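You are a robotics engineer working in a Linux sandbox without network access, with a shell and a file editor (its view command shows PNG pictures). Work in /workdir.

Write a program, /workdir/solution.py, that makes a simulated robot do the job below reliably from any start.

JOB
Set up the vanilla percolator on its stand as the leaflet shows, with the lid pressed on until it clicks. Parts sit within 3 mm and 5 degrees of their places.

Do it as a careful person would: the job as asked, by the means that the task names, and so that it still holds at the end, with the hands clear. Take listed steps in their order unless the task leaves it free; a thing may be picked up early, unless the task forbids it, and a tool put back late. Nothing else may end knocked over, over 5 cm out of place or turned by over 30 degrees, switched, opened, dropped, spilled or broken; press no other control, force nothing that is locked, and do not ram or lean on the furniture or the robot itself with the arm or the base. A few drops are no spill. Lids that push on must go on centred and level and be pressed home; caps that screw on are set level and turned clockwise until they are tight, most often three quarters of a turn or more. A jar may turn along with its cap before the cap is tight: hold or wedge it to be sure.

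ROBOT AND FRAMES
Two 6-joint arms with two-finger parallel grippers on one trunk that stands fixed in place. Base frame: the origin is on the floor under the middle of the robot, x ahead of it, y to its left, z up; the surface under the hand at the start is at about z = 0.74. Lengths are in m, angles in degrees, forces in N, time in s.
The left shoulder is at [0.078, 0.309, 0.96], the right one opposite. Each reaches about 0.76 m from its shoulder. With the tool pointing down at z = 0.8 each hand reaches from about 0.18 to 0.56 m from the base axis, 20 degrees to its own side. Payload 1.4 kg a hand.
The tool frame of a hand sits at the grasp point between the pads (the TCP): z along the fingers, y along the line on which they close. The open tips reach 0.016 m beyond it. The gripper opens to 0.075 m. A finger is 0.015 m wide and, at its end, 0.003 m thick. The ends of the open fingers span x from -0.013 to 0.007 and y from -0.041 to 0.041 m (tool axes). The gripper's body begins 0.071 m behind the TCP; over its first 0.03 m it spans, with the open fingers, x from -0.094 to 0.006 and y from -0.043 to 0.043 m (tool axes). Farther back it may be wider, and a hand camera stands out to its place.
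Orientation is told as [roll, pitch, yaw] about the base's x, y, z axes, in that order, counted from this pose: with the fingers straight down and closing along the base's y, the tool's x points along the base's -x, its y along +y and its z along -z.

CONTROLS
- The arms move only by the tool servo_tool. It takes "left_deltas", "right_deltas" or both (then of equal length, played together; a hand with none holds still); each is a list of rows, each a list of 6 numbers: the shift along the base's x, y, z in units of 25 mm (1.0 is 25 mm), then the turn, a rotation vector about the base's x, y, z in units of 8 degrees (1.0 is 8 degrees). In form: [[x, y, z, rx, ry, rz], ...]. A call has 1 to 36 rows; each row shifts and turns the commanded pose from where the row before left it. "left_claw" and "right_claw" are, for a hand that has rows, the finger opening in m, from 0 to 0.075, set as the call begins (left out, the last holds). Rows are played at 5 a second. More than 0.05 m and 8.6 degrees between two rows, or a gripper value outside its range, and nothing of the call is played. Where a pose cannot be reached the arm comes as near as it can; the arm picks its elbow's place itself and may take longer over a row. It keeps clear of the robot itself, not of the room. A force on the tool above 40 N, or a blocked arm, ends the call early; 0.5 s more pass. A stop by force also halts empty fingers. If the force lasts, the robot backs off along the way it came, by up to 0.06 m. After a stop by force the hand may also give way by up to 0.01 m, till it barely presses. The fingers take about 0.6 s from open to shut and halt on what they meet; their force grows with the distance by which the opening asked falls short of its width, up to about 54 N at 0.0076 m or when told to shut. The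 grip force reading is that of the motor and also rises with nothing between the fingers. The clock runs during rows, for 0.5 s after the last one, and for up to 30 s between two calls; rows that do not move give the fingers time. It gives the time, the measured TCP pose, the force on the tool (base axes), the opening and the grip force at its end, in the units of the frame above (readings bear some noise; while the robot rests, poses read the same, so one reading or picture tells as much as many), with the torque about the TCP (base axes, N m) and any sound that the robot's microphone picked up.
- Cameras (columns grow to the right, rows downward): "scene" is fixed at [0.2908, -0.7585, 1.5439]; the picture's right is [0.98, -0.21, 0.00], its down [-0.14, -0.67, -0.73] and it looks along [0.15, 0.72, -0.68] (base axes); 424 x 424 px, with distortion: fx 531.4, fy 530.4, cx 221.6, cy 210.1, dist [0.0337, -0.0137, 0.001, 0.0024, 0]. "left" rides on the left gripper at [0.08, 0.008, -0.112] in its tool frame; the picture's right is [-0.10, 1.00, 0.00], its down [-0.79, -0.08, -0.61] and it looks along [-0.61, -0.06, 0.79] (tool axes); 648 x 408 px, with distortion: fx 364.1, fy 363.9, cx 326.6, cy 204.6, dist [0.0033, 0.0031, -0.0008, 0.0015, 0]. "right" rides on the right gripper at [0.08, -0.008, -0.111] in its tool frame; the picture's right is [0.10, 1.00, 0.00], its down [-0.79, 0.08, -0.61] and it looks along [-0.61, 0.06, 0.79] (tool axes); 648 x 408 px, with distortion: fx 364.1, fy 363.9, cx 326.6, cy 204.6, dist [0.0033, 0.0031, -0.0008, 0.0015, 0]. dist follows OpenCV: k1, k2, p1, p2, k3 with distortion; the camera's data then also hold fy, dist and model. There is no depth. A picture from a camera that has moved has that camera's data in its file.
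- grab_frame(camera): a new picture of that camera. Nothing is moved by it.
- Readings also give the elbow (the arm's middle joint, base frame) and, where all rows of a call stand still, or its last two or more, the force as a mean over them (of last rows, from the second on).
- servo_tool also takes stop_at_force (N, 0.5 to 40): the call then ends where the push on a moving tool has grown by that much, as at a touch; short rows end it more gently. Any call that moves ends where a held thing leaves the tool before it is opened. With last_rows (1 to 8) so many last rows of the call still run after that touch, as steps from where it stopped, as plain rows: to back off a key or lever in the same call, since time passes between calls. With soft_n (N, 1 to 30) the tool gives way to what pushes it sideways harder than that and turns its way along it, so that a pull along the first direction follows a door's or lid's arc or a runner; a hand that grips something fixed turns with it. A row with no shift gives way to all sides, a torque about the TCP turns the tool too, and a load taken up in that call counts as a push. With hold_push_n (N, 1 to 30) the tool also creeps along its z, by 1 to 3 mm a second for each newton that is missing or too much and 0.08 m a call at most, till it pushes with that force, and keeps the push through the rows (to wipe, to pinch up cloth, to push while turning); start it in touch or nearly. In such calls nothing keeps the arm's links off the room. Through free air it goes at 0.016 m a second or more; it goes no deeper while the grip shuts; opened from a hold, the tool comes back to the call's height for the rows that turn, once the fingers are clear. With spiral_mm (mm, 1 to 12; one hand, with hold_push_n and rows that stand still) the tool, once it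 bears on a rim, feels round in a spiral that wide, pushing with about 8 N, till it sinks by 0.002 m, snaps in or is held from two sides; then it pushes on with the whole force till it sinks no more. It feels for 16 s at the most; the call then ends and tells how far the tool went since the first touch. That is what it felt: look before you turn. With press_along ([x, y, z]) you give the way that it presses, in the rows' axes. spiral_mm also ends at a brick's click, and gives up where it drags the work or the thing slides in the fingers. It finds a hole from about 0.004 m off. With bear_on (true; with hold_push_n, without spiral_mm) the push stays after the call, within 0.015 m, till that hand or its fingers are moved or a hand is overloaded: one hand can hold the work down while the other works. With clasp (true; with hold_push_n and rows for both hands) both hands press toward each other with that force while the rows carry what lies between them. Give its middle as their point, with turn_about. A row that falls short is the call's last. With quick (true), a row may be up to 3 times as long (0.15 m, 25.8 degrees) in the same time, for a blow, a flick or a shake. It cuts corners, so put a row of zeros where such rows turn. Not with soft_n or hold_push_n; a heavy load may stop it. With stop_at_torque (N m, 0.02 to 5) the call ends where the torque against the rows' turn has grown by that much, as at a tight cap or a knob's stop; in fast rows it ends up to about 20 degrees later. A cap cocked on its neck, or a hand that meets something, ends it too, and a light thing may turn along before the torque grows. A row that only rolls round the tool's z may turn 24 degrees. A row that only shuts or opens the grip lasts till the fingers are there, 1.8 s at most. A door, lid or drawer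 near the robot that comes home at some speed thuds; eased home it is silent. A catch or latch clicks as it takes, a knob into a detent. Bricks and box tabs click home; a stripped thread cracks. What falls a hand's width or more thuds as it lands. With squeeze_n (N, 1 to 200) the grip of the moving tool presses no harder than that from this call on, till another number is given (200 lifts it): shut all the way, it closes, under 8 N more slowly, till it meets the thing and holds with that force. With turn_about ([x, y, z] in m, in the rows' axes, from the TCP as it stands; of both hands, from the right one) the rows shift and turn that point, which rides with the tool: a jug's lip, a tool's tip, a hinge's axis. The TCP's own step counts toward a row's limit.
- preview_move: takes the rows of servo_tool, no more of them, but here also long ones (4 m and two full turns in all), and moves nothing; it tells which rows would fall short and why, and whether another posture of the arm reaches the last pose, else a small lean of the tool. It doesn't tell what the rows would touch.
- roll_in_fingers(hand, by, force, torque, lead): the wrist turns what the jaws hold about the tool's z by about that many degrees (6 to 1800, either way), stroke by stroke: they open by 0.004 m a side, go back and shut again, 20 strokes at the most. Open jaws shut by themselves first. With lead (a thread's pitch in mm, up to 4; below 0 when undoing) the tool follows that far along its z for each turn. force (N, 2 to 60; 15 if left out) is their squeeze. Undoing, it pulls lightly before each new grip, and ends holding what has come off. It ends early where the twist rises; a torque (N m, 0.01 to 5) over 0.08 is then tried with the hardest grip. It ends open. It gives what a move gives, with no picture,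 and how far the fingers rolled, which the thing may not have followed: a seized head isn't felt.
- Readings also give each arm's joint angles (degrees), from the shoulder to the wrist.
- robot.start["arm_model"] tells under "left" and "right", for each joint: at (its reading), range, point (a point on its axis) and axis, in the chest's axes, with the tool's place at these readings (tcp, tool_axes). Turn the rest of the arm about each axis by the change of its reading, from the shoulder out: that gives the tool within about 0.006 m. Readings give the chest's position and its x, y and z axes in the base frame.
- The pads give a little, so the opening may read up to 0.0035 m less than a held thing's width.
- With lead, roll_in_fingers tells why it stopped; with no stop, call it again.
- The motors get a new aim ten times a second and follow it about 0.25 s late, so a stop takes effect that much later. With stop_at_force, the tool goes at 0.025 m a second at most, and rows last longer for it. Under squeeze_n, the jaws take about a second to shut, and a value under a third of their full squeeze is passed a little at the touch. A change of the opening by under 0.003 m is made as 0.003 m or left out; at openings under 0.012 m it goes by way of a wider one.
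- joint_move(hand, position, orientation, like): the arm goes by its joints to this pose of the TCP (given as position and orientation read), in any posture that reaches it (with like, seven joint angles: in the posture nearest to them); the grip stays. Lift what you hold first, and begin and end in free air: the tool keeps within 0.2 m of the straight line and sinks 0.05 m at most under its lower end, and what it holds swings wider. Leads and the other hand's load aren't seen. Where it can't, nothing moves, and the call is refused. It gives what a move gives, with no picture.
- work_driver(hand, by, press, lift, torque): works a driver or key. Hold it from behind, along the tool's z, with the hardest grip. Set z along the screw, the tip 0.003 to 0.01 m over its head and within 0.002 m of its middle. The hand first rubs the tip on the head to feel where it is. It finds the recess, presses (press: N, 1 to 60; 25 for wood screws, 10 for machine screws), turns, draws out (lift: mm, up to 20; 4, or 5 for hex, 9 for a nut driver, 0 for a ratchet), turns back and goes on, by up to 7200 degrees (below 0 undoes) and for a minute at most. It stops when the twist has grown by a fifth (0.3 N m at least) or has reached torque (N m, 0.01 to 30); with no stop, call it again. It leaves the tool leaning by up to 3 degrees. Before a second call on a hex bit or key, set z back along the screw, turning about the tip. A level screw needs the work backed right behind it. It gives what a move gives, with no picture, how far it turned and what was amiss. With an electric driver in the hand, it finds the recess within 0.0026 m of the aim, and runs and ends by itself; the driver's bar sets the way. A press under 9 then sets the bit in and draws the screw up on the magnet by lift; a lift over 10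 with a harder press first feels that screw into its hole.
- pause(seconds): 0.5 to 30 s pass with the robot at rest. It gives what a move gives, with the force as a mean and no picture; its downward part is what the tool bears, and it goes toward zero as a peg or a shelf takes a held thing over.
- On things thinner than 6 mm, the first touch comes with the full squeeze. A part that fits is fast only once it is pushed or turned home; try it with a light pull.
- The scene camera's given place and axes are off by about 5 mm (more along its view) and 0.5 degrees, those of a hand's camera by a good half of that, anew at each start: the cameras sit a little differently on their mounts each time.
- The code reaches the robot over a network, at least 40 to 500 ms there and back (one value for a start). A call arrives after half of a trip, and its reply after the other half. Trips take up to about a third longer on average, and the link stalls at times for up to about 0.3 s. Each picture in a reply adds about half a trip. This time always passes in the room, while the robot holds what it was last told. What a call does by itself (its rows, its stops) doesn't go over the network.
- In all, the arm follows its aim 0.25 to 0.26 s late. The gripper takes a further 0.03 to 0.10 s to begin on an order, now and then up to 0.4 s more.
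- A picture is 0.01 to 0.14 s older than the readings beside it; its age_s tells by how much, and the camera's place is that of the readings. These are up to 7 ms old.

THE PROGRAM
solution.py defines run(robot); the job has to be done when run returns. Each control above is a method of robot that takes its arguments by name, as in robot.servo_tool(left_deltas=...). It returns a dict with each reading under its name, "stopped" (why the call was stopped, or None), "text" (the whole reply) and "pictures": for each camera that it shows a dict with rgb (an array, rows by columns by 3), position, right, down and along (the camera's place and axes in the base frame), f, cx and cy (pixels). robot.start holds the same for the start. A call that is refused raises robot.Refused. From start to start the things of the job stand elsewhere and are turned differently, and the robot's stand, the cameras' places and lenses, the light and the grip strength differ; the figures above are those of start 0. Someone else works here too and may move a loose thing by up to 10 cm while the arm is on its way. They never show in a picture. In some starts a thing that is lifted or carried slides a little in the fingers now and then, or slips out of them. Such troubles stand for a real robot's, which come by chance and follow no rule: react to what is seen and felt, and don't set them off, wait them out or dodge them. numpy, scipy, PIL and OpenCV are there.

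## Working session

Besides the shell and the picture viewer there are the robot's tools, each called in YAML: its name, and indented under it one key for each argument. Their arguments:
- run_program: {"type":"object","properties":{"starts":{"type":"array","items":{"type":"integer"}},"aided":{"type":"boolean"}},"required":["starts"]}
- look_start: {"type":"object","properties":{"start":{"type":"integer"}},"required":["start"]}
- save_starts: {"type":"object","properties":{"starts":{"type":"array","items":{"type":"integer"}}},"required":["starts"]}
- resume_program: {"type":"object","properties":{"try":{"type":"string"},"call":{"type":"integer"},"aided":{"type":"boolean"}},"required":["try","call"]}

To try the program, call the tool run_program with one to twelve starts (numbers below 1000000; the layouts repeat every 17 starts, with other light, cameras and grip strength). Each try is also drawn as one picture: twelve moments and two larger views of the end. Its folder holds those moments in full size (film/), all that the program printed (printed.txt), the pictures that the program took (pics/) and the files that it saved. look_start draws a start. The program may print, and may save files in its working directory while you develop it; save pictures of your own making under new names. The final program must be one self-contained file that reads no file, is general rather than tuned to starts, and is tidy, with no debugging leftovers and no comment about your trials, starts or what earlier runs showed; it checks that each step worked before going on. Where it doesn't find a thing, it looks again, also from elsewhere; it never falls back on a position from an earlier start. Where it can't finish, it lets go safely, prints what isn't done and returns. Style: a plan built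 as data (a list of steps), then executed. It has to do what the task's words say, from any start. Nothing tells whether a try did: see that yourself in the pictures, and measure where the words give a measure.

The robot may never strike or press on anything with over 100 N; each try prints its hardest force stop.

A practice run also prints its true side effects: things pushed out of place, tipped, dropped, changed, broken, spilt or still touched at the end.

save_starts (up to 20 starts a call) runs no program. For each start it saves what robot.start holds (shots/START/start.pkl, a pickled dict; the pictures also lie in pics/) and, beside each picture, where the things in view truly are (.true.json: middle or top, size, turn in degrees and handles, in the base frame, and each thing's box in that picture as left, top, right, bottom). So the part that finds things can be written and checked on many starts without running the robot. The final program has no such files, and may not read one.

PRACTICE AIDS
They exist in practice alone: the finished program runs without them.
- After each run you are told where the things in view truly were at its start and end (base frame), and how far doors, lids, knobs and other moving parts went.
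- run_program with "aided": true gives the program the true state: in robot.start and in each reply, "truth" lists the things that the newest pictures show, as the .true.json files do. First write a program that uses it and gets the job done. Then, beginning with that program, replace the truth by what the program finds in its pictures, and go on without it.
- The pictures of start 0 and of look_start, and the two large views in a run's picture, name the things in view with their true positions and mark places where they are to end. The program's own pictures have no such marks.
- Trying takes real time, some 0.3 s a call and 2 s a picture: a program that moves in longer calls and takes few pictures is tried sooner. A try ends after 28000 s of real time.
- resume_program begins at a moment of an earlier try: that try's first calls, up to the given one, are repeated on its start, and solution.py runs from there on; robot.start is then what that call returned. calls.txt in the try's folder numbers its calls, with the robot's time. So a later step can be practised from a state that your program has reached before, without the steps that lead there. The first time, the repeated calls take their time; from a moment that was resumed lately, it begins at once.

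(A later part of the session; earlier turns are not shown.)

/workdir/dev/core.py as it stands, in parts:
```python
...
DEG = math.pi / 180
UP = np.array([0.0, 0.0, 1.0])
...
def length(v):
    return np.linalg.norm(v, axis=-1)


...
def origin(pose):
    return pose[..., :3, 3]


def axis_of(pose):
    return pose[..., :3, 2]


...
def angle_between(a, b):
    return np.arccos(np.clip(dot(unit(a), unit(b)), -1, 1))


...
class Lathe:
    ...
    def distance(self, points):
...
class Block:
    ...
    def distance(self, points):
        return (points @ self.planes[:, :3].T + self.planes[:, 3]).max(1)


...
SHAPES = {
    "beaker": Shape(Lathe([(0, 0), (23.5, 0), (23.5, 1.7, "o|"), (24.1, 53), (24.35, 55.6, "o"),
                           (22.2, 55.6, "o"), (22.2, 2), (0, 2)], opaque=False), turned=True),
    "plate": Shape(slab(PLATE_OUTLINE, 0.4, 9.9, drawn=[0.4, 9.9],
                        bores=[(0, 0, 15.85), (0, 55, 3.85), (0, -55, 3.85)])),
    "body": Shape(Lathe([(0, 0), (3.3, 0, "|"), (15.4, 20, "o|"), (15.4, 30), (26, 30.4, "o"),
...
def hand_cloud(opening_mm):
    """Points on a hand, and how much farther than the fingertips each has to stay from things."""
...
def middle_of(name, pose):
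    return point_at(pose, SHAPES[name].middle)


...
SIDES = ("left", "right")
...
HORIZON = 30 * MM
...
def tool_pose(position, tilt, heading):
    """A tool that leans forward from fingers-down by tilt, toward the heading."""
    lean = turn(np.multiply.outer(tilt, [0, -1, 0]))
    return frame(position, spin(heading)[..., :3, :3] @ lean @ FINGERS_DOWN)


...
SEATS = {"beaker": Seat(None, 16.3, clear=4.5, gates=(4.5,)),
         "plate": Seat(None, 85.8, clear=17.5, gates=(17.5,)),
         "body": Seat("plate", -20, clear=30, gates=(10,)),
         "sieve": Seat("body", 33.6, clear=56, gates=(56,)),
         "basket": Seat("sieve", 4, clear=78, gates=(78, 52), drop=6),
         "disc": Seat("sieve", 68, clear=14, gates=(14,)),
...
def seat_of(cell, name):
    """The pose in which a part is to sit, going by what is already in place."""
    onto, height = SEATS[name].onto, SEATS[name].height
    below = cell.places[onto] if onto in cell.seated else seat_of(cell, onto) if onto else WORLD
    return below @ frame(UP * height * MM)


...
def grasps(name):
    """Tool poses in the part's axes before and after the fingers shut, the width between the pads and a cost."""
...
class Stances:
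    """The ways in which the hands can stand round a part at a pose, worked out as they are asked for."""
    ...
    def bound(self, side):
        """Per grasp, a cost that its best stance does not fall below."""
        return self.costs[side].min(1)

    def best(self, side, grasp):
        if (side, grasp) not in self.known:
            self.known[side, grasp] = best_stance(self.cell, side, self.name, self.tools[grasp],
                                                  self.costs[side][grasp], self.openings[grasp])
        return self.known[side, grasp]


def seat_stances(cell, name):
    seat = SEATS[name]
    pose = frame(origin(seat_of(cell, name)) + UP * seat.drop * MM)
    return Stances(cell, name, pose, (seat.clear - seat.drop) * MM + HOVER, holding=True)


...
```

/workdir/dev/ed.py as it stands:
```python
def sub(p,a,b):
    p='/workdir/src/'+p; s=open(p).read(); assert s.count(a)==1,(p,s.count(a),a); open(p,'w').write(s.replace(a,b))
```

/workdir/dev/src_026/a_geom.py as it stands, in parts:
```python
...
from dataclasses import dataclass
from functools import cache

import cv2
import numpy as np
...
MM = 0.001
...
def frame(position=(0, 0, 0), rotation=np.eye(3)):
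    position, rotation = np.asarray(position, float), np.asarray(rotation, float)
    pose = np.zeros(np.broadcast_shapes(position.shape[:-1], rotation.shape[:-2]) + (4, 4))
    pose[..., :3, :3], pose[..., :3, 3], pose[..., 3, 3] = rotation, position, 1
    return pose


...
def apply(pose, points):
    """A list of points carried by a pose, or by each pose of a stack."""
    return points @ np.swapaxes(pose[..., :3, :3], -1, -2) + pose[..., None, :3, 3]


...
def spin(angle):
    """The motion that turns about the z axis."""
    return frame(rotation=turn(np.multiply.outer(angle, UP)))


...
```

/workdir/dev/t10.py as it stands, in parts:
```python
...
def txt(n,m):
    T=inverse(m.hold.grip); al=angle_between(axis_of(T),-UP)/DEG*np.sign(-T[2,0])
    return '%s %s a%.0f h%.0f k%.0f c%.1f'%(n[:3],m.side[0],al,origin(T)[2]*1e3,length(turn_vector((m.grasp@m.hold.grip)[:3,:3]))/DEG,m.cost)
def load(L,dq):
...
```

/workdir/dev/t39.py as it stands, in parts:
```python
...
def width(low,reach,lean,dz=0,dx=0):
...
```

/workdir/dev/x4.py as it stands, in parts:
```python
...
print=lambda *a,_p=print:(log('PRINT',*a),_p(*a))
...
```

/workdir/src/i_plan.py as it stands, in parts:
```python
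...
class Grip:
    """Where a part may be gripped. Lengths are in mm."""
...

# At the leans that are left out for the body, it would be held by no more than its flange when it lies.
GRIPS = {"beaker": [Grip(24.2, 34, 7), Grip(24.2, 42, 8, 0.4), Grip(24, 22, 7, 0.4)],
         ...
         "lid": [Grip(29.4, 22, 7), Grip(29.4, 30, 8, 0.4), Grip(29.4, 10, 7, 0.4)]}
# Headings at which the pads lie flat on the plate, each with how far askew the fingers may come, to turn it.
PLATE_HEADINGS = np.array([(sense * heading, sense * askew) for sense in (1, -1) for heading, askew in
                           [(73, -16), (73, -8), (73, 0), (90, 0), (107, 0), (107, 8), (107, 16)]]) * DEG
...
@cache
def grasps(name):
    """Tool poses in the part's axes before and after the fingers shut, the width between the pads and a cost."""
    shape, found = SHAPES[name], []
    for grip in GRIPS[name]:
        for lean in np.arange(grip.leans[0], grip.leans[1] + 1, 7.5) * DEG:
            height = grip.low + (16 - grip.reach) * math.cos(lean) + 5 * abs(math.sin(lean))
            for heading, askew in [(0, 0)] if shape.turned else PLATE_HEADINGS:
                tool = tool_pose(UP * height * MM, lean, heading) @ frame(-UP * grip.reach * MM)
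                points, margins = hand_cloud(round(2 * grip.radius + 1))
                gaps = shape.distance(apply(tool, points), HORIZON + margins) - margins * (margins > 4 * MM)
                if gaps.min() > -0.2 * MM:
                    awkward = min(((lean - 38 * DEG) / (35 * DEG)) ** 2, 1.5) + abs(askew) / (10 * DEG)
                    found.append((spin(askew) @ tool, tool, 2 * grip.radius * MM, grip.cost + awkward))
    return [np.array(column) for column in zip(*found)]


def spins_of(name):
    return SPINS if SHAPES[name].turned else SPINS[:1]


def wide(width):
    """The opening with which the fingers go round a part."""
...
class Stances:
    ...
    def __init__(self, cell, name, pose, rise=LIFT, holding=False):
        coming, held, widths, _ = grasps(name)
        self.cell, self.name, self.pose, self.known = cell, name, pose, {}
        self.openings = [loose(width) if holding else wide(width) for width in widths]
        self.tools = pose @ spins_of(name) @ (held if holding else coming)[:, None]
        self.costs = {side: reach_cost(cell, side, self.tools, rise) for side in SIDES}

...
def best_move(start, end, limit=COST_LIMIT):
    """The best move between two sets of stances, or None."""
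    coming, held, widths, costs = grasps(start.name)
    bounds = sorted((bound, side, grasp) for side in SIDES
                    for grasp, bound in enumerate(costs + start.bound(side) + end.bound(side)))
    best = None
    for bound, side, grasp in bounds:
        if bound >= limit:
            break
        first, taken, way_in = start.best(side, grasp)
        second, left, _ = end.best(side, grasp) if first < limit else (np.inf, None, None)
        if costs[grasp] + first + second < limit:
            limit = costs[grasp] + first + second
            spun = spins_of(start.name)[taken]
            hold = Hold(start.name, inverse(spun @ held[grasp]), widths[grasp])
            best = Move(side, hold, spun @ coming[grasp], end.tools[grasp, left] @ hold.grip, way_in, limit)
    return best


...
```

View /workdir/runs/027_start123/film.png

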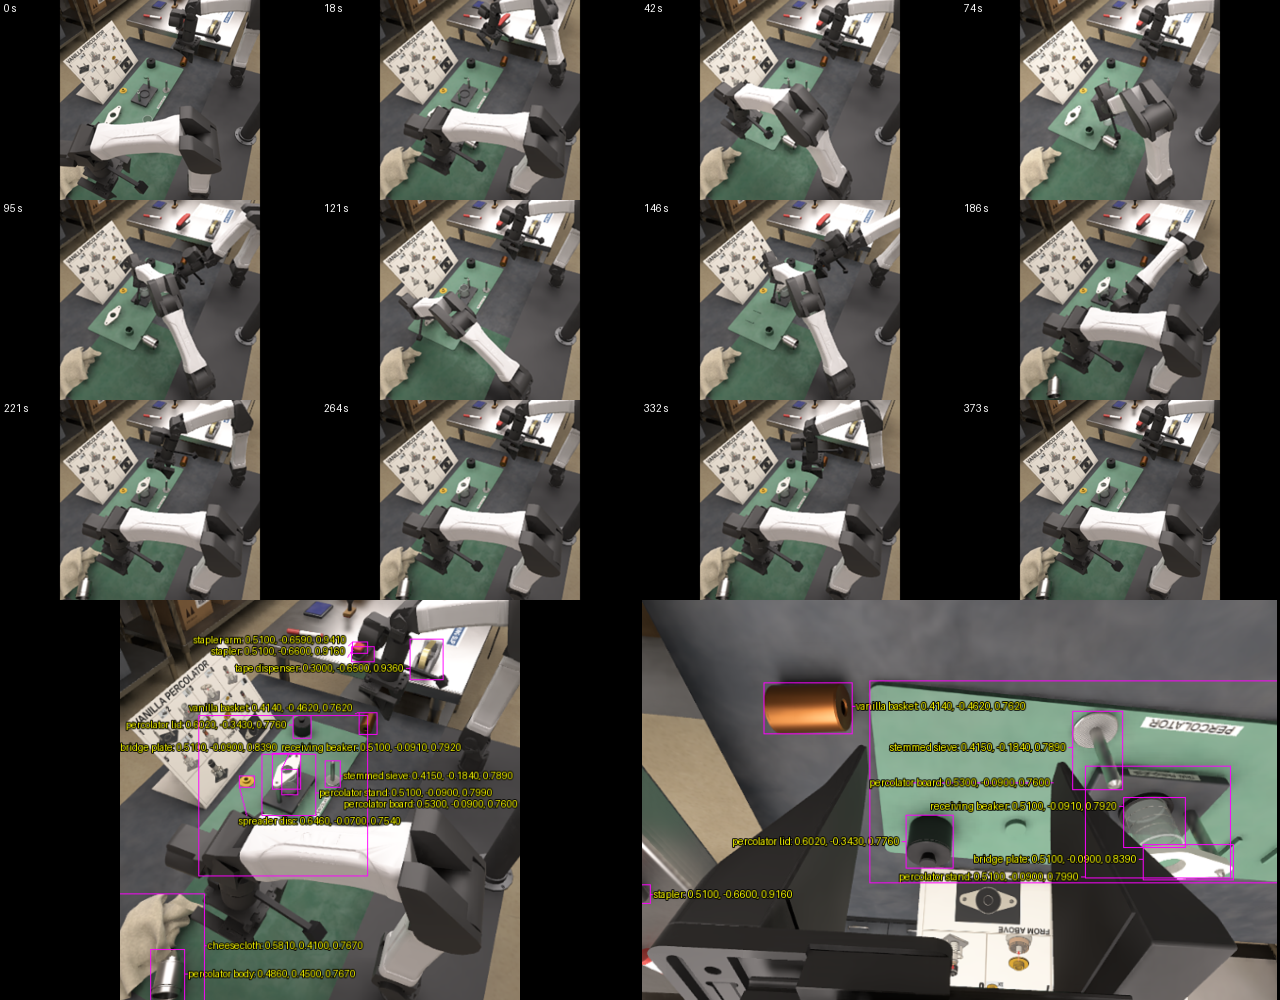

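```bash
cd /workdir; export OMP_NUM_THREADS=1 OPENBLAS_NUM_THREADS=1; cd dev; cat x5.py; cat rec.py state.py; cat log.py; cat > t39b.py <<'E'
exec(open('t39.py').read().split('for a in')[0])
for lo,re in (40,7),(38,3),(38,0),(36,0),(35,2),(35,0),(35,-2):
    print(lo,re,' '.join('%d:%.0f'%(l,width(lo,re,l,1.5)) for l in np.arange(75,100,7.5)))
E
python3 t39b.py
```

```text
def _drag(cell):
    log('dq4',[round(float(cell.calibration.values[cell.calibration.columns(s)[9]])/DEG,1) for s in SIDES])
    for _ in range(2):
        d=best_drag(cell); log('drag',d and (d[0],mm(d[2]),angle_between(axis_of(d[1]),-UP)/DEG),pose_txt(cell.places['disc']))
        if d: drag_disc(cell,*d)
PLAN=[PLAN[0],Step('drag',_drag)]
import pickle,time,sys,traceback
class Recorder:
    "logs every reply, so that a try can be replayed offline"
    def __init__(s,robot):
        s.r=robot; s.start=robot.start; s.Refused=robot.Refused; s.f=open('rec.pkl','wb'); s.put('start',{},robot.start); s.n=0; s.truth={}; s.note(robot.start)
    def put(s,name,k,r): pickle.dump((name,k,r),s.f); s.f.flush()
    def note(s,r):
        for t in r.get('truth') or []: s.truth[t['name']]=dict(t,call=s.n)
    def __getattr__(s,name):
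        def call(**k):
            s.n+=1; r=getattr(s.r,name)(**k); s.put(name,k,r); s.note(r); return r
        return call
def state_of(c):
    return dict(cal={k:v for k,v in c.calibration.__dict__.items() if k!='chains'},chains={s:ch.__dict__ for s,ch in c.chains.items()},aims=c.aims,trims=c.trims,places=c.places,seated=c.seated,last_seen=c.last_seen,sounds=c.sounds,
        holds={s:h and h.__dict__ for s,h in c.holds.items()},fv={s:len(v) for s,v in c.finger_views.items()})
def revive(robot,path,reply=None):
    import pickle; d=pickle.load(open(path,'rb')); c=Cell.__new__(Cell); c.robot=robot; c.reply=reply or robot.start; c.sounds=[]; c.wary=False; c.mishaps=[]
    c.chains={s:Chain.__new__(Chain) for s in SIDES}
    for s in SIDES: c.chains[s].__dict__.update(d['chains'][s])
    c.calibration=Calibration.__new__(Calibration); c.calibration.__dict__.update(d['cal'],chains=c.chains)
    c.aims,c.trims,c.places,c.seated,c.last_seen=d['aims'],d['trims'],d['places'],d['seated'],d.get('last_seen',{}); c.sounds=d.get('sounds',[])
    c.holds={s:h and Hold(**h) for s,h in d['holds'].items()}; c.finger_views={s:[None]*4 for s in SIDES}
    return c
_log=open('log.txt','w'); _T0=time.time()
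def log(*a):
    _log.write(' '.join(str(x) for x in a)+'\n'); _log.flush()
def mm(v,k=1): return np.array2string(np.asarray(v)*1e3,precision=k,suppress_small=True,floatmode='fixed',separator=' ').replace('  ',' ')
def pose_txt(p): return '%s tilt %.1f'%(mm(origin(p)),tilt_of(p)/DEG)
def wrap(owner,name,after):
    f=owner[name] if isinstance(owner,dict) else getattr(owner,name)
    def g(*a,**k):
        r=f(*a,**k); after(r,*a,**k); return r
    owner.__setitem__(name,g) if isinstance(owner,dict) else setattr(owner,name,g)
G=globals(); CELL=[None]
def _play(self,side,aims,opening=None,_f=Cell.play,**o):
    CELL[0]=self; who=sys._getframe(1).f_code.co_name; who=who if who!='glide' else sys._getframe(2).f_code.co_name
    try: _f(self,side,aims,opening,**o)
    finally:
        r=self.reply; h=self.holds[side]; T=self.tool(side); extra=[l for l in r['text'].splitlines() if ':' in l and not l.startswith(('left','right','time','chest','stop'))]
        log('#%d t%.0f %s %s n%d'%(self.robot.n,r['time'],side[0],who,len(aims)),(h.name+' '+pose_txt(T@h.grip)) if h else mm(origin(T)),'lag',mm(origin(self.reading(side))-origin(self.aims[side])),'F',r[side+'_wrist_force'],'w%.1f'%(self.opening(side)*1e3),'STOP '+str(r['stopped']) if r['stopped'] else '',*extra)
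Cell.play=_play
_fits=open('fits.pkl','wb')
def _track(fit,name,pose,doubt,views,*_,**__):
    who=sys._getframe(2).f_code.co_name
    if not views: return
    log('  #%d %s %s q%.2f m%s/%s'%(CELL[0].robot.n,who,name,fit.quality,fit.matched.round().astype(int),fit.shown),pose_txt(fit.pose),'moved',mm(origin(fit.pose)-origin(pose)),'%.1fdeg'%(angle_between(axis_of(pose),axis_of(fit.pose))/DEG),truth_txt(name,fit.pose))
    pickle.dump((CELL[0].robot.n,who,name,fit.pose,fit.cameras,[dict(v.__dict__,cached={},explained=[],rgb=cv2.imencode('.jpg',v.rgb,[1,95])[1],hand=(round(CELL[0].opening(v.side)/MM),v.hand[1]),blockers=[(key_of(s),p) for s,p in v.blockers]) for v in views]),_fits); _fits.flush()
def key_of(s):
    for k,v in SHAPES.items():
        if v is s: return k
    return 'FIXTURES' if s is FIXTURES else next(k for k in range(80) if hand_shape(k) is s)
NAMES={'beaker':'receiving beaker','plate':'bridge plate','body':'percolator body','sieve':'stemmed sieve','basket':'vanilla basket','disc':'spreader disc','lid':'percolator lid'}
STAND_AT=[None]
def truth_txt(name,pose):
    R=CELL[0].robot; t=R.truth.get(NAMES[name])
    if STAND_AT[0] is None and 'bridge plate' in R.truth: c=R.truth['bridge plate']['centre']; STAND_AT[0]=np.array([c[0]-.08,c[1]-.2,.748])
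    if not t or t['call']<R.n-1 or STAND_AT[0] is None: return ''
    return 'ERR '+mm(middle_of(name,pose)-(np.array(t['centre'])-STAND_AT[0]))+' truetilt %s'%t['tilt']
wrap(G,'track',_track)
wrap(G,'best_move',lambda m,a,b,*x,**k:x or k or log('move',a.name,m and '%s a%.0f cost %.1f'%(m.side,angle_between(axis_of(inverse(m.hold.grip)),-UP)/DEG,m.cost)))
wrap(G,'identify',lambda h,cell,views:log('identify',len(views),'missing',cell.missing(),'hints',[mm(x,0) for x in h],{k:pose_txt(p) for k,p in cell.places.items() if k not in cell.seated}))
def _tr(self,*a): Exception.__init__(self,*a); log('TROUBLE',*a)
Trouble.__init__=_tr
40 7 75:56 82:51 90:42 97:14
38 3 75:56 82:53 90:45 97:21
38 0 75:57 82:55 90:49 97:31
36 0 75:57 82:54 90:46 97:23
35 2 75:56 82:52 90:42 97:0
35 0 75:56 82:53 90:45 97:15
35 -2 75:57 82:55 90:47 97:24
```

```bash
cd /workdir; export OMP_NUM_THREADS=1 OPENBLAS_NUM_THREADS=1; cd dev; python3 - <<'E'
from ed import *
s=open('/workdir/src/i_plan.py').read()
a=s.index('# At the leans that are left out'); b=s.index('# Headings at which the pads')
new='''# A part that lies is gripped from the side and deeply, so that it may slide a little without getting away.
# At the leans that are left out for the body, the fingers would only catch its flange.
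GRIPS = {"beaker": [Grip(24.2, 34, 7, 0, (-165, 55)), Grip(24.2, 34, 0, 0, (60, 120)), Grip(24.2, 42, 8, 0.4),
                    Grip(24, 22, 7, 0.4)],
         "plate": [Grip(27.9, -2.5, 9), Grip(27.9, 1.5, 9, 0.6)],
         "body": [Grip(26, 40, 7, 0, (-165, 40)), Grip(26, 50, 8, 0, (-165, -50)), Grip(26, 36, 1, 0, (82.5, 85)),
                  Grip(26, 39, 0, 0, (90, 120)), Grip(26, 40, 7, 2, (75, 180))],
         "sieve": [Grip(5.9, 63, 9), Grip(5.9, 68, 10, 0.5), Grip(5.9, 40, 10, 1)],
         "basket": [Grip(22, 50, 9, 0, (-165, 55)), Grip(22, 50, 2, 0, (60, 120)), Grip(22, 50, 9, 1, (60, 180)),
                    Grip(22, 53, 9, 0.8), Grip(22, 24, 7, 1), Grip(22, 24, 1, 0.6, (60, 120))],
         "disc": [Grip(12, 4.7, 10)],
         "lid": [Grip(29.4, 22, 7), Grip(29.4, 30, 8, 0.4), Grip(29.4, 10, 7, 0.4)]}
'''
open('/workdir/src/i_plan.py','w').write(s[:a]+new+s[b:])
E
sed -i "s/return '%s %s a%.0f h%.0f k%.0f c%.1f'%(n\[:3\],m.side\[0\],al,origin(T)\[2\]\*1e3,/return '%s %s a%.0f h%.0f r%.0f k%.0f c%.1f'%(n[:3],m.side[0],al,origin(T)[2]*1e3,length(origin(T)[:2])*1e3,/" t10.py
cd ..; python3 build.py; cd dev; (SHOW=body,basket python3 t10.py 0 1 3 4 10 14 0 2 13 > /tmp/a0.txt 2>&1 &  SHOW=body,basket python3 t10.py 3 1 3 4 10 14 5 2 13 > /tmp/a3.txt 2>&1; wait); cat /tmp/a0.txt /tmp/a3.txt
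```

```text
1 bod l a82 h43 r1 k0 c2.6 | bas r a38 h66 r5 k0 c0.9 | RELAY dis r a30 h21 r5 k0 c1.2 to [-180.    0.   -2.] [-0.  0.  1.] | press r 20 3s
3 bod l a75 h49 r7 k0 c4.0 | bas r a38 h66 r5 k0 c0.9 | press r 20 2s
4 bod r a-60 h62 r7 k0 c3.5 | RELAY bas r a120 h46 r2 k0 c2.2 to [ -60. -280.   22.] [1. 0. 0.] | dis r a45 h20 r7 k0 c2.9 | press r 20 4s
10 bod l a82 h43 r1 k0 c2.7 | bas r a38 h66 r5 k0 c0.9 | press r 20 2s
14 RELAY pla l a52 h15 r7 k0 c4.5 to [-180.  120.   -3.] [0. 0. 1.] | RELAY bod l a38 h56 r4 k0 c0.3 to [-50. 245.  46.] [0. 0. 1.] | bas r a82 h60 r9 k0 c3.8 | press r 24 5s
0 bod l a38 h56 r4 k0 c0.0 | bas r a38 h66 r5 k0 c0.9 | press r 22 2s
2 bod l a38 h56 r4 k0 c0.0 | bas r a-75 h59 r9 k0 c6.4 | press l 26 4s
13 bod r a38 h56 r4 k0 c0.0 | RELAY bas r a120 h46 r2 k0 c2.5 to [ -60. -280.   22.] [1. 0. 0.] | press r 22 4s
1 bod l a82 h43 r1 k0 c2.6 | bas r a38 h66 r5 k0 c0.9 | RELAY dis r a30 h21 r5 k0 c1.1 to [-180.    0.   -2.] [-0.  0.  1.] | press r 20 3s
3 bod l a75 h49 r7 k0 c4.0 | bas r a38 h66 r5 k0 c0.9 | press r 20 2s
4 bod r a-60 h62 r7 k0 c3.4 | RELAY bas r a120 h46 r2 k0 c2.2 to [ -60. -280.   22.] [1. 0. 0.] | press r 20 4s
10 bod l a82 h43 r1 k0 c2.7 | bas r a38 h66 r5 k0 c0.9 | press r 20 2s
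14 pla l a52 h11 r7 k0 c3.0 | RELAY bod l a38 h56 r4 k0 c0.3 to [-50. 245.  46.] [0. 0. 1.] | bas r a82 h60 r9 k0 c3.8 | press r 22 3s
5 bod l a38 h56 r4 k0 c0.0 | bas r a45 h65 r6 k0 c0.9 | RELAY dis l a52 h18 r8 k0 c3.3 to [-180.    0.   -2.] [-0.  0.  1.] | press l 32 2s
2 bod l a38 h56 r4 k0 c0.0 | bas r a-75 h59 r9 k0 c5.8 | press l 24 4s
13 bod r a38 h56 r4 k0 c0.0 | RELAY bas r a120 h46 r2 k0 c2.5 to [ -60. -280.   22.] [1. 0. 0.] | press r 22 5s
```

```bash
cd /workdir/dev; export OMP_NUM_THREADS=1 OPENBLAS_NUM_THREADS=1; cat > t41.py <<'E'
"""per-grasp costs: t41.py dq4 layout part"""
from t10 import *
c=load(int(sys.argv[2]),float(sys.argv[1])); name=sys.argv[3]
for n in SEATS:
    if n==name: break
    c.places[n]=seat_of(c,n); c.seated.append(n)
print(middle_of(name,c.places[name]).round(3),axis_of(c.places[name]).round(2))
A,B=Stances(c,name,c.places[name]),seat_stances(c,name); co,held,w,cost=grasps(name)
for g,T in enumerate(held):
    for s in SIDES:
        if np.isfinite(A.bound(s)[g]+B.bound(s)[g]):
            a,b=A.best(s,g),B.best(s,g)
            print(s[0],'a%.0f h%.0f r%.0f'%(angle_between(axis_of(T),-UP)/DEG*np.sign(-T[2,0]),origin(T)[2]*1e3,length(origin(T)[:2])*1e3),'own %.1f start %.1f/%.1f end %.1f/%.1f'%(cost[g],A.bound(s)[g],a[0],B.bound(s)[g],b[0]))
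E
python3 t41.py 0 3 body; python3 t41.py 0 4 body; python3 t41.py 0 14 basket
```

```text
[-0.008  0.401  0.018] [-0.38  0.92  0.04]
r a-75 h49 r7 own 1.5 start 1.7/inf end 1.9/3.0
r a-75 h59 r8 own 1.5 start 2.4/inf end 1.9/2.4
l a82 h43 r1 own 1.5 start 0.6/2.6 end 0.0/0.9
l a90 h44 r0 own 1.5 start 1.6/4.0 end 0.1/inf
l a75 h49 r7 own 3.1 start 0.5/0.9 end 0.0/0.0
l a82 h47 r7 own 3.5 start 0.6/1.5 end 0.0/0.3
l a90 h45 r7 own 3.5 start 1.6/2.8 end 0.1/1.3
l a98 h43 r7 own 3.5 start 2.3/4.6 end 1.8/inf
[-0.161  0.252  0.019] [-0.99  0.13  0.05]
r a-75 h49 r7 own 1.5 start 0.2/0.2 end 2.0/3.2
r a-68 h51 r6 own 1.5 start 0.2/0.3 end 1.7/2.6
l a-60 h52 r6 own 1.5 start 0.0/0.2 end 3.4/inf
r a-60 h52 r6 own 1.5 start 0.3/0.6 end 1.4/1.9
l a-52 h54 r6 own 1.5 start 0.0/0.2 end 2.3/3.9
r a-52 h54 r6 own 1.5 start 0.4/0.7 end 1.1/1.3
l a-45 h55 r5 own 1.5 start 0.0/0.4 end 2.8/2.8
r a-45 h55 r5 own 1.5 start 0.5/1.2 end 0.9/0.9
r a-38 h56 r4 own 1.5 start 0.7/1.9 end 0.7/0.8
r a-30 h56 r3 own 1.5 start 0.9/4.3 end 0.6/0.6
r a-8 h57 r1 own 1.5 start 4.2/inf end 0.8/0.9
r a38 h56 r4 own 0.0 start 0.9/inf end 0.0/0.0
r a-82 h57 r8 own 1.5 start 0.2/0.2 end 4.8/inf
r a-75 h59 r8 own 1.5 start 0.2/0.2 end 2.0/2.3
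r a-68 h61 r7 own 1.5 start 0.2/0.4 end 1.7/1.7
l a-60 h62 r7 own 1.5 start 0.0/0.2 end 3.3/inf
r a-60 h62 r7 own 1.5 start 0.3/0.5 end 1.4/1.4
l a-52 h64 r6 own 1.5 start 0.0/0.7 end 2.4/3.6
r a-52 h64 r6 own 1.5 start 0.4/2.6 end 1.2/1.2
r a82 h43 r1 own 1.5 start 0.5/2.3 end 0.4/1.2
l a90 h44 r0 own 1.5 start 4.3/inf end 0.5/inf
r a90 h44 r0 own 1.5 start 0.6/3.5 end 2.1/inf
r a75 h49 r7 own 3.1 start 0.4/0.6 end 0.0/0.0
r a82 h47 r7 own 3.5 start 0.5/0.9 end 0.4/0.4
r a90 h45 r7 own 3.5 start 0.6/1.9 end 2.2/4.3
[-0.031 -0.366  0.014] [ 0.31  0.95 -0.  ]
r a-82 h57 r9 own 1.5 start 0.3/0.7 end 3.7/5.6
r a-75 h59 r9 own 1.5 start 0.4/0.4 end 2.0/3.8
r a-68 h61 r8 own 1.5 start 0.5/0.5 end 1.7/3.2
r a-60 h62 r8 own 1.5 start 0.6/0.7 end 1.4/2.8
r a-52 h64 r7 own 1.5 start 0.8/1.5 end 1.3/2.4
r a-45 h65 r6 own 1.5 start 1.1/1.4 end 1.1/2.1
r a-38 h66 r5 own 1.5 start 1.6/3.9 end 1.4/2.3
r a30 h66 r4 own 0.1 start 1.5/inf end 1.1/2.0
r a38 h66 r5 own 0.0 start 1.1/inf end 0.0/0.9
r a45 h65 r6 own 0.0 start 0.8/inf end 0.0/0.9
r a52 h64 r7 own 0.2 start 0.7/inf end 0.0/0.9
r a60 h62 r2 own 0.4 start 0.6/inf end 0.0/0.6
r a68 h61 r2 own 0.7 start 0.4/inf end 0.0/0.5
r a75 h59 r2 own 1.1 start 0.4/inf end 0.0/0.6
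r a82 h57 r2 own 1.5 start 0.3/inf end 0.0/0.8
r a90 h55 r2 own 1.5 start 0.3/4.3 end 0.6/1.7
r a60 h62 r8 own 1.4 start 0.6/inf end 0.0/0.9
r a68 h61 r8 own 1.7 start 0.4/inf end 0.0/0.8
r a75 h59 r9 own 2.1 start 0.4/inf end 0.0/0.9
r a82 h57 r9 own 2.5 start 0.3/1.0 end 0.0/1.0
r a90 h55 r9 own 2.5 start 0.3/1.0 end 0.7/1.8
r a-82 h60 r9 own 2.3 start 0.3/0.6 end 3.7/5.6
r a-75 h62 r9 own 2.3 start 0.4/0.7 end 2.0/3.5
r a-68 h64 r8 own 2.3 start 0.5/0.9 end 1.7/2.8
r a-60 h65 r8 own 2.3 start 0.7/1.0 end 1.4/2.2
r a-52 h67 r7 own 2.3 start 0.8/1.1 end 1.3/1.7
r a-45 h68 r6 own 2.3 start 1.2/1.4 end 1.1/1.4
r a-38 h69 r5 own 2.3 start 1.6/4.2 end 1.5/1.8
r a30 h69 r4 own 0.9 start 1.5/inf end 1.4/1.6
r a38 h69 r5 own 0.8 start 1.1/inf end 0.0/0.3
r a45 h68 r6 own 0.8 start 0.8/inf end 0.0/0.3
r a52 h67 r7 own 1.0 start 0.7/inf end 0.0/0.2
r a60 h65 r8 own 1.2 start 0.6/inf end 0.0/0.2
r a68 h64 r8 own 1.5 start 0.4/inf end 0.0/0.2
r a75 h62 r9 own 1.9 start 0.4/inf end 0.0/0.2
r a82 h60 r9 own 2.3 start 0.3/1.3 end 0.0/0.2
r a90 h58 r9 own 2.3 start 0.3/1.6 end 0.6/1.0
r a-82 h31 r7 own 2.5 start 0.3/inf end 3.7/inf
r a-75 h33 r7 own 2.5 start 0.3/2.8 end 2.0/inf
r a-68 h35 r6 own 2.5 start 0.4/0.5 end 1.7/inf
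r a-60 h36 r6 own 2.5 start 0.6/inf end 1.4/inf
r a-52 h38 r6 own 2.5 start 0.8/inf end 1.2/inf
r a-45 h39 r5 own 2.5 start 1.0/inf end 1.1/inf
r a-38 h40 r4 own 2.5 start 1.4/inf end 0.9/inf
r a-30 h40 r3 own 2.5 start 2.0/inf end 1.3/inf
r a30 h40 r3 own 1.1 start 1.4/inf end 0.1/inf
r a38 h40 r4 own 1.0 start 1.1/inf end 0.0/inf
r a45 h39 r5 own 1.0 start 0.9/inf end 0.0/inf
r a52 h38 r6 own 1.2 start 0.7/inf end 0.0/inf
r a60 h36 r6 own 1.4 start 0.6/inf end 0.0/inf
r a68 h35 r6 own 1.7 start 0.5/inf end 0.0/inf
r a75 h33 r7 own 2.1 start 0.4/1.7 end 0.0/inf
r a82 h31 r7 own 2.5 start 0.4/1.5 end 0.0/inf
r a90 h29 r7 own 2.5 start 0.4/inf end 1.0/inf
r a60 h36 r1 own 1.0 start 0.6/inf end 0.0/inf
r a68 h35 r1 own 1.3 start 0.5/inf end 0.0/inf
r a75 h33 r1 own 1.7 start 0.4/inf end 0.0/inf
r a82 h31 r1 own 2.1 start 0.4/inf end 0.0/inf
r a90 h29 r1 own 2.1 start 0.4/inf end 0.9/inf
```

```bash
cd /workdir; export OMP_NUM_THREADS=1 OPENBLAS_NUM_THREADS=1; grep -n "grasps(" src/*.py; cd dev; python3 - <<'E'
from ed import *
s=open('/workdir/src/i_plan.py').read()
a=s.index('# A part that lies is gripped'); b=s.index('# Headings at which the pads')
new='''# At the leans that are left out for the body, the fingers would only catch its flange when it lies.
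GRIPS = {"beaker": [Grip(24.2, 34, 7), Grip(24.2, 42, 8, 0.4), Grip(24, 22, 7, 0.4)],
         "plate": [Grip(27.9, -2.5, 9), Grip(27.9, 1.5, 9, 0.6)],
         "body": [Grip(26, 40, 7, leans=(-165, 40)), Grip(26, 50, 8, leans=(-165, -50)),
                  Grip(26, 37, 7, leans=(82.5, 180))],
         "sieve": [Grip(5.9, 63, 9), Grip(5.9, 68, 10, 0.5), Grip(5.9, 40, 10, 1)],
         "basket": [Grip(22, 50, 9), Grip(22, 53, 9, 0.6), Grip(22, 24, 7, 1)],
         "disc": [Grip(12, 4.7, 10)],
         "lid": [Grip(29.4, 22, 7), Grip(29.4, 30, 8, 0.4), Grip(29.4, 10, 7, 0.4)]}
# A part that lies is better gripped deeper by so many mm, so that it can slide a little without getting away.
DEEPER = (0, 3.5, 7)
'''
s=s[:a]+new+s[b:]
a=s.index('@cache\ndef grasps'); b=s.index('def spins_of')
new='''@cache
def grasps(name):
    """Tool poses in the part's axes before and after the fingers shut, the width between the pads,
    and the costs for the part when it stands and when it lies."""
    shape, found = SHAPES[name], []
    for grip, deeper in product(GRIPS[name], DEEPER if shape.turned else DEEPER[:1]):
        leans, reach = np.arange(grip.leans[0], grip.leans[1] + 1, 7.5) * DEG, grip.reach - deeper
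        for lean in leans[abs(np.sin(leans)) > 0.7] if deeper else leans:
            height = grip.low + (16 - reach) * math.cos(lean) + 5 * abs(math.sin(lean))
            for heading, askew in [(0, 0)] if shape.turned else PLATE_HEADINGS:
                tool = tool_pose(UP * height * MM, lean, heading) @ frame(-UP * reach * MM)
                points, margins = hand_cloud(round(2 * grip.radius + 1))
                gaps = shape.distance(apply(tool, points), HORIZON + margins) - margins * (margins > 4 * MM)
                if gaps.min() > -0.2 * MM:
                    cost = grip.cost + min(((lean - 38 * DEG) / (35 * DEG)) ** 2, 1.5) + abs(askew) / (10 * DEG)
                    found.append((spin(askew) @ tool, tool, 2 * grip.radius * MM,
                                  cost + 0.3 * deeper, cost - 0.3 * deeper))
    return [np.array(column) for column in zip(*found)]


'''
s=s[:a]+new+s[b:]
open('/workdir/src/i_plan.py','w').write(s)
sub('i_plan.py','coming, held, widths, _ = grasps(name)','coming, held, widths, _, _ = grasps(name)')
sub('i_plan.py','''    coming, held, widths, costs = grasps(start.name)
''','''    coming, held, widths, standing, lying = grasps(start.name)
    costs = lying if abs(axis_of(start.pose)[2]) < 0.7 else standing
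''')
sub('a_geom.py','from functools import cache\n','from functools import cache\nfrom itertools import product\n')
E
sed -i 's/co,held,w,cost=grasps(name)/co,held,w,_,cost=grasps(name)/' t41.py
cd ..; python3 build.py; cd dev; (SHOW=body,basket python3 t10.py 0 1 3 4 10 14 0 2 13 > /tmp/a0.txt 2>&1 &  SHOW=body,basket python3 t10.py 3 1 3 4 10 14 5 2 13 > /tmp/a3.txt 2>&1; wait); cat /tmp/a0.txt /tmp/a3.txt
```

```text
src/i_plan.py:86:def grasps(name):
src/i_plan.py:158:        coming, held, widths, _ = grasps(name)
src/i_plan.py:183:    coming, held, widths, costs = grasps(start.name)
1 bod l a82 h44 r0 k0 c0.3 | bas r a38 h69 r5 k0 c0.9 | RELAY dis r a30 h21 r5 k0 c1.2 to [-180.    0.   -2.] [-0.  0.  1.] | press r 20 5s
3 bod l a82 h44 r0 k0 c2.6 | bas r a38 h69 r5 k0 c0.9 | press r 20 3s
4 bod r a-45 h55 r0 k0 c1.4 | RELAY bas r a120 h46 r2 k0 c0.1 to [ -60. -280.   22.] [1. 0. 0.] | dis r a45 h20 r7 k0 c2.9 | press r 20 6s
10 bod l a82 h44 r0 k0 c0.5 | bas r a38 h69 r5 k0 c0.9 | press r 20 3s
14 RELAY pla l a52 h15 r7 k0 c4.5 to [-180.  120.   -3.] [0. 0. 1.] | RELAY bod l a38 h56 r4 k0 c0.3 to [-50. 245.  46.] [0. 0. 1.] | bas r a-45 h65 r1 k0 c3.2 | press r 24 8s
0 bod l a38 h56 r4 k0 c0.0 | bas r a38 h69 r5 k0 c0.9 | press r 22 3s
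2 bod l a38 h56 r4 k0 c0.0 | bas r a-75 h59 r2 k0 c5.9 | press l 26 9s
13 bod r a38 h56 r4 k0 c0.0 | RELAY bas r a120 h46 r2 k0 c0.4 to [ -60. -280.   22.] [1. 0. 0.] | press r 22 7s
1 bod l a82 h44 r0 k0 c0.3 | bas r a38 h69 r5 k0 c0.9 | RELAY dis r a30 h21 r5 k0 c1.1 to [-180.    0.   -2.] [-0.  0.  1.] | press r 20 5s
3 bod l a82 h44 r0 k0 c2.6 | bas r a38 h69 r5 k0 c0.9 | press r 20 3s
4 bod r a-45 h55 r0 k0 c1.4 | RELAY bas r a120 h46 r2 k0 c0.1 to [ -60. -280.   22.] [1. 0. 0.] | press r 20 6s
10 bod l a82 h44 r0 k0 c0.5 | bas r a38 h69 r5 k0 c0.9 | press r 20 3s
14 pla l a52 h11 r7 k0 c3.0 | RELAY bod l a38 h56 r4 k0 c0.3 to [-50. 245.  46.] [0. 0. 1.] | bas r a-45 h65 r1 k0 c3.2 | press r 22 7s
5 bod l a38 h56 r4 k0 c0.0 | bas r a45 h68 r6 k0 c0.9 | RELAY dis l a52 h18 r8 k0 c3.3 to [-180.    0.   -2.] [-0.  0.  1.] | press l 32 2s
2 bod l a38 h56 r4 k0 c0.0 | bas r a-75 h59 r2 k0 c5.0 | press l 24 10s
13 bod r a38 h56 r4 k0 c0.0 | RELAY bas r a120 h46 r2 k0 c0.4 to [ -60. -280.   22.] [1. 0. 0.] | press r 22 8s
```

```bash
cd /workdir; export OMP_NUM_THREADS=1 OPENBLAS_NUM_THREADS=1; cd dev; python3 - <<'E'
from ed import *
sub('i_plan.py','Grip(22, 53, 9, 0.6)','Grip(22, 53, 9, 0.8)')
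E
cat t7.py; ls ../runs/027_start140; cat replay.py | head -60; sed -n 1,120p ../src/e_vision.py
```

```text
from data import *; import sys,time,os
runs=[os.path.basename(p) for a in sys.argv[1:] for p in glob.glob(f'/workdir/runs/01[01]_start{a}')]
for run in runs:
    V,T=views(run); [v.explain(RIG,WORLD) for v in V]; taken=[(FIXTURES,WORLD)]; out={}; o=[]; t=time.time()
    for n in ('plate','basket','disc','lid','sieve','body','beaker'):
        f=spot(n,V,taken)
        if f is None: o.append(n[:3]+' NONE'); continue
        e=length(middle_of(n,f.pose)-T[n]['c'])*1e3; dt=tilt_of(f.pose)/DEG-T[n]['tilt']
        o.append('%s %.2f'%(n[:3],f.quality)+('' if e<3 and abs(dt)<4 else ' !%.0fmm t%.0f m%.0f'%(e,tilt_of(f.pose)/DEG,f.matched.sum())))
        out[n]=f.pose
        if f.quality>.55:
            taken.append((SHAPES[n],f.pose))
            for v in V: v.explain(SHAPES[n],f.pose); v.blockers=v.blockers+[(SHAPES[n],f.pose)]
    print(run[-2:],' '.join(o),'%.0fs'%(time.time()-t))
    pickle.dump(out,open(f'/workdir/runs/{run}/found.pkl','wb'))
calls.txt
film
film.png
fits.pkl
log.txt
pics
printed.txt
rec.pkl
solution.py
state_111.pkl
state_26.pkl
state_53.pkl
state_75.pkl
import pickle
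class Replay:
    def __init__(s,run):
        s.f=open(f'/workdir/runs/{run}/rec.pkl','rb'); s.start=pickle.load(s.f)[2]; s.n=0
    class Refused(Exception): pass
    def __getattr__(s,name):
        def call(**k):
            n,k0,r=pickle.load(s.f); s.n+=1
            assert n==name,(s.n,n,name); return r
        return call
def records(run):
    f=open(f'/workdir/runs/{run}/rec.pkl','rb')
    while True:
        try: yield pickle.load(f)
        except EOFError: return
# ---------------------------------------------------------------- fitting shapes to pictures

DIRECTIONS = 12
DARK = 40.0
FAINT = 0.04


def camera_pose(picture):
    axes = np.c_[picture["right"], picture["down"], picture["along"]]
    return frame(picture["position"], turn(turn_vector(axes)))


class View:
    """An undistorted picture with the camera's pose, that pose's covariance and what blocks the sight."""

    def __init__(self, picture):
        self.focal = np.array([picture["f"], picture["fy"]])
        self.centre = np.array([picture["cx"], picture["cy"]])
        self.size = np.array(picture["rgb"].shape[1::-1])
        lens = np.array([[self.focal[0], 0, self.centre[0]], [0, self.focal[1], self.centre[1]], [0, 0, 1]])
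        maps = cv2.initUndistortRectifyMap(lens, np.array(picture["dist"], float), None, lens,
                                           tuple(self.size), cv2.CV_32FC1)
        self.rgb = cv2.remap(np.ascontiguousarray(picture["rgb"][..., :3]), *maps, cv2.INTER_CUBIC,
                             borderMode=cv2.BORDER_REPLICATE)
        self.reading = camera_pose(picture)
        self.pose, self.doubt = np.eye(4), spread(0.01, 0.001)
        self.side, self.placed, self.hand = None, False, None
        self.blockers, self.explained, self.cached = [], [], {}

    def project(self, points):
        """Pixels of points that are given in the camera's axes."""
        return points[..., :2] / np.maximum(points[..., 2:], MM) * self.focal + self.centre

    def shows(self, points, margin=4):
        """Whether points in the camera's axes are in the picture and not behind the camera's own hand."""
        pixels = self.project(points)
        shown = (points[:, 2] > 0.03) & ((pixels > margin) & (pixels < self.size - 1 - margin)).all(1)
        if self.hand:
            shape, tool = self.hand
            shown &= ~shape.hides(apply(inverse(tool), points), origin(inverse(tool)))
        return shown

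    def smooth(self):
        if "smooth" not in self.cached:
            self.cached["smooth"] = cv2.GaussianBlur(self.rgb.astype(np.float32), (0, 0), 0.7)
        return self.cached["smooth"]

    def open_area(self):
        """A mask of the picture without the camera's own hand."""
        if "open" in self.cached:
            return self.cached["open"]
        mask = np.zeros(self.size[::-1], np.uint8)
        mask[3:-3, 3:-3] = 1
        if self.hand:
            shape, tool = self.hand
            for solid in shape.solids:
                corners = apply(tool, solid.cloud)
                if corners[:, 2].min() > 0.01:
                    cv2.fillConvexPoly(mask, cv2.convexHull(self.project(corners).round().astype(np.int32)), 0)
        return self.cached.setdefault("open", cv2.erode(mask, np.ones((5, 5), np.uint8)))

    def explain(self, shape, pose):
        """Takes the edges of a known thing out of the maps that guide a search."""
        if shape in self.explained:
            return
        self.explained.append(shape)
        self.blockers = self.blockers + [(shape, pose)] * shape.turned
        points, directions, _ = self.outline(shape, pose, self.pose)
        seen = inverse(self.pose) @ pose
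        ends = [self.project(apply(seen, points + reach * directions)) for reach in (-6 * MM, 6 * MM)]
        mask = self.open_area().copy()
        cv2.polylines(mask, list(np.stack(ends, 1).round().astype(np.int32)), False, 0, 5)
        self.cached = {"open": self.open_area(), "unexplained": mask & self.cached.get("unexplained", mask)}

    def edge_layers(self):
        """Per direction, how clearly an edge of that direction runs through each second pixel."""
        if "edges" not in self.cached:
            light = np.log(self.smooth() + DARK)
            across, down = (cv2.Sobel(light, cv2.CV_32F, *order, scale=1 / 8) for order in ((1, 0), (0, 1)))
            xx, yy, xy = dot(across, across), dot(down, down), dot(across, down)
            slope, angle = np.sqrt(xx + yy), np.arctan2(2 * xy, xx - yy) / 2
            rows, columns = np.indices(slope.shape, np.float32)
            ridge = self.cached.get("unexplained", self.open_area()) > 0
            for sense in (1, -1):
                ridge &= slope >= cv2.remap(slope, columns + sense * np.cos(angle), rows + sense * np.sin(angle),
                                            cv2.INTER_LINEAR)
            floor = max(0.6 * FAINT, 2.6 * float(np.median(slope)))
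            strength = slope[ridge] ** 4 / (slope[ridge] ** 4 + floor ** 4)
            cells = rows[ridge].astype(int) // 2, columns[ridge].astype(int) // 2
            layers = np.zeros((DIRECTIONS, *((self.size[::-1] + 1) // 2)), np.float32)
            for index, layer in enumerate(layers):
                np.maximum.at(layer, cells, strength * np.cos(angle[ridge] - index * math.pi / DIRECTIONS) ** 12)
            self.cached["edges"] = (255 * layers).astype(np.uint8)
        return self.cached["edges"]

    def variety(self):
        """How much the edges round each second pixel run in all directions, as those of a part do."""
        if "variety" not in self.cached:
            layers = [cv2.blur(layer.astype(np.float32), (35, 35)) for layer in self.edge_layers()]
            self.cached["variety"] = np.sort(layers, 0)[:2 * DIRECTIONS // 3].mean(0)
        return self.cached["variety"]

    def edge_maps(self, reach):
        """Per direction, how well the edges within reach of each second pixel fit that direction."""
        if reach not in self.cached:
            disc = cv2.getStructuringElement(cv2.MORPH_ELLIPSE, (1 + 2 * (reach // 3),) * 2)
            maps = np.array([cv2.GaussianBlur(cv2.dilate(layer, disc), (0, 0), reach / 4)
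                             for layer in self.edge_layers()], np.float32) / 255
            area = self.open_area()[::2, ::2]
            self.cached[reach] = (100 * (maps - 0.7 * maps.mean(0) - 0.1) * area).astype(np.int8)
        return self.cached[reach]

    def evidence(self, poses, points, directions, reach):
        """For each pose in the camera's axes, how well the edge points lie on edges of the picture."""
        maps, poses = self.edge_maps(reach), poses.astype(np.float32)
        turned = np.swapaxes(poses[:, :3, :3], 1, 2)
        x, y, z = np.moveaxis(points.astype(np.float32) @ turned + poses[:, None, :3, 3], -1, 0)
        dx, dy, dz = np.moveaxis(directions.astype(np.float32) @ turned, -1, 0)
        z = np.maximum(z, np.float32(MM))
        x, y = x / z, y / z
```

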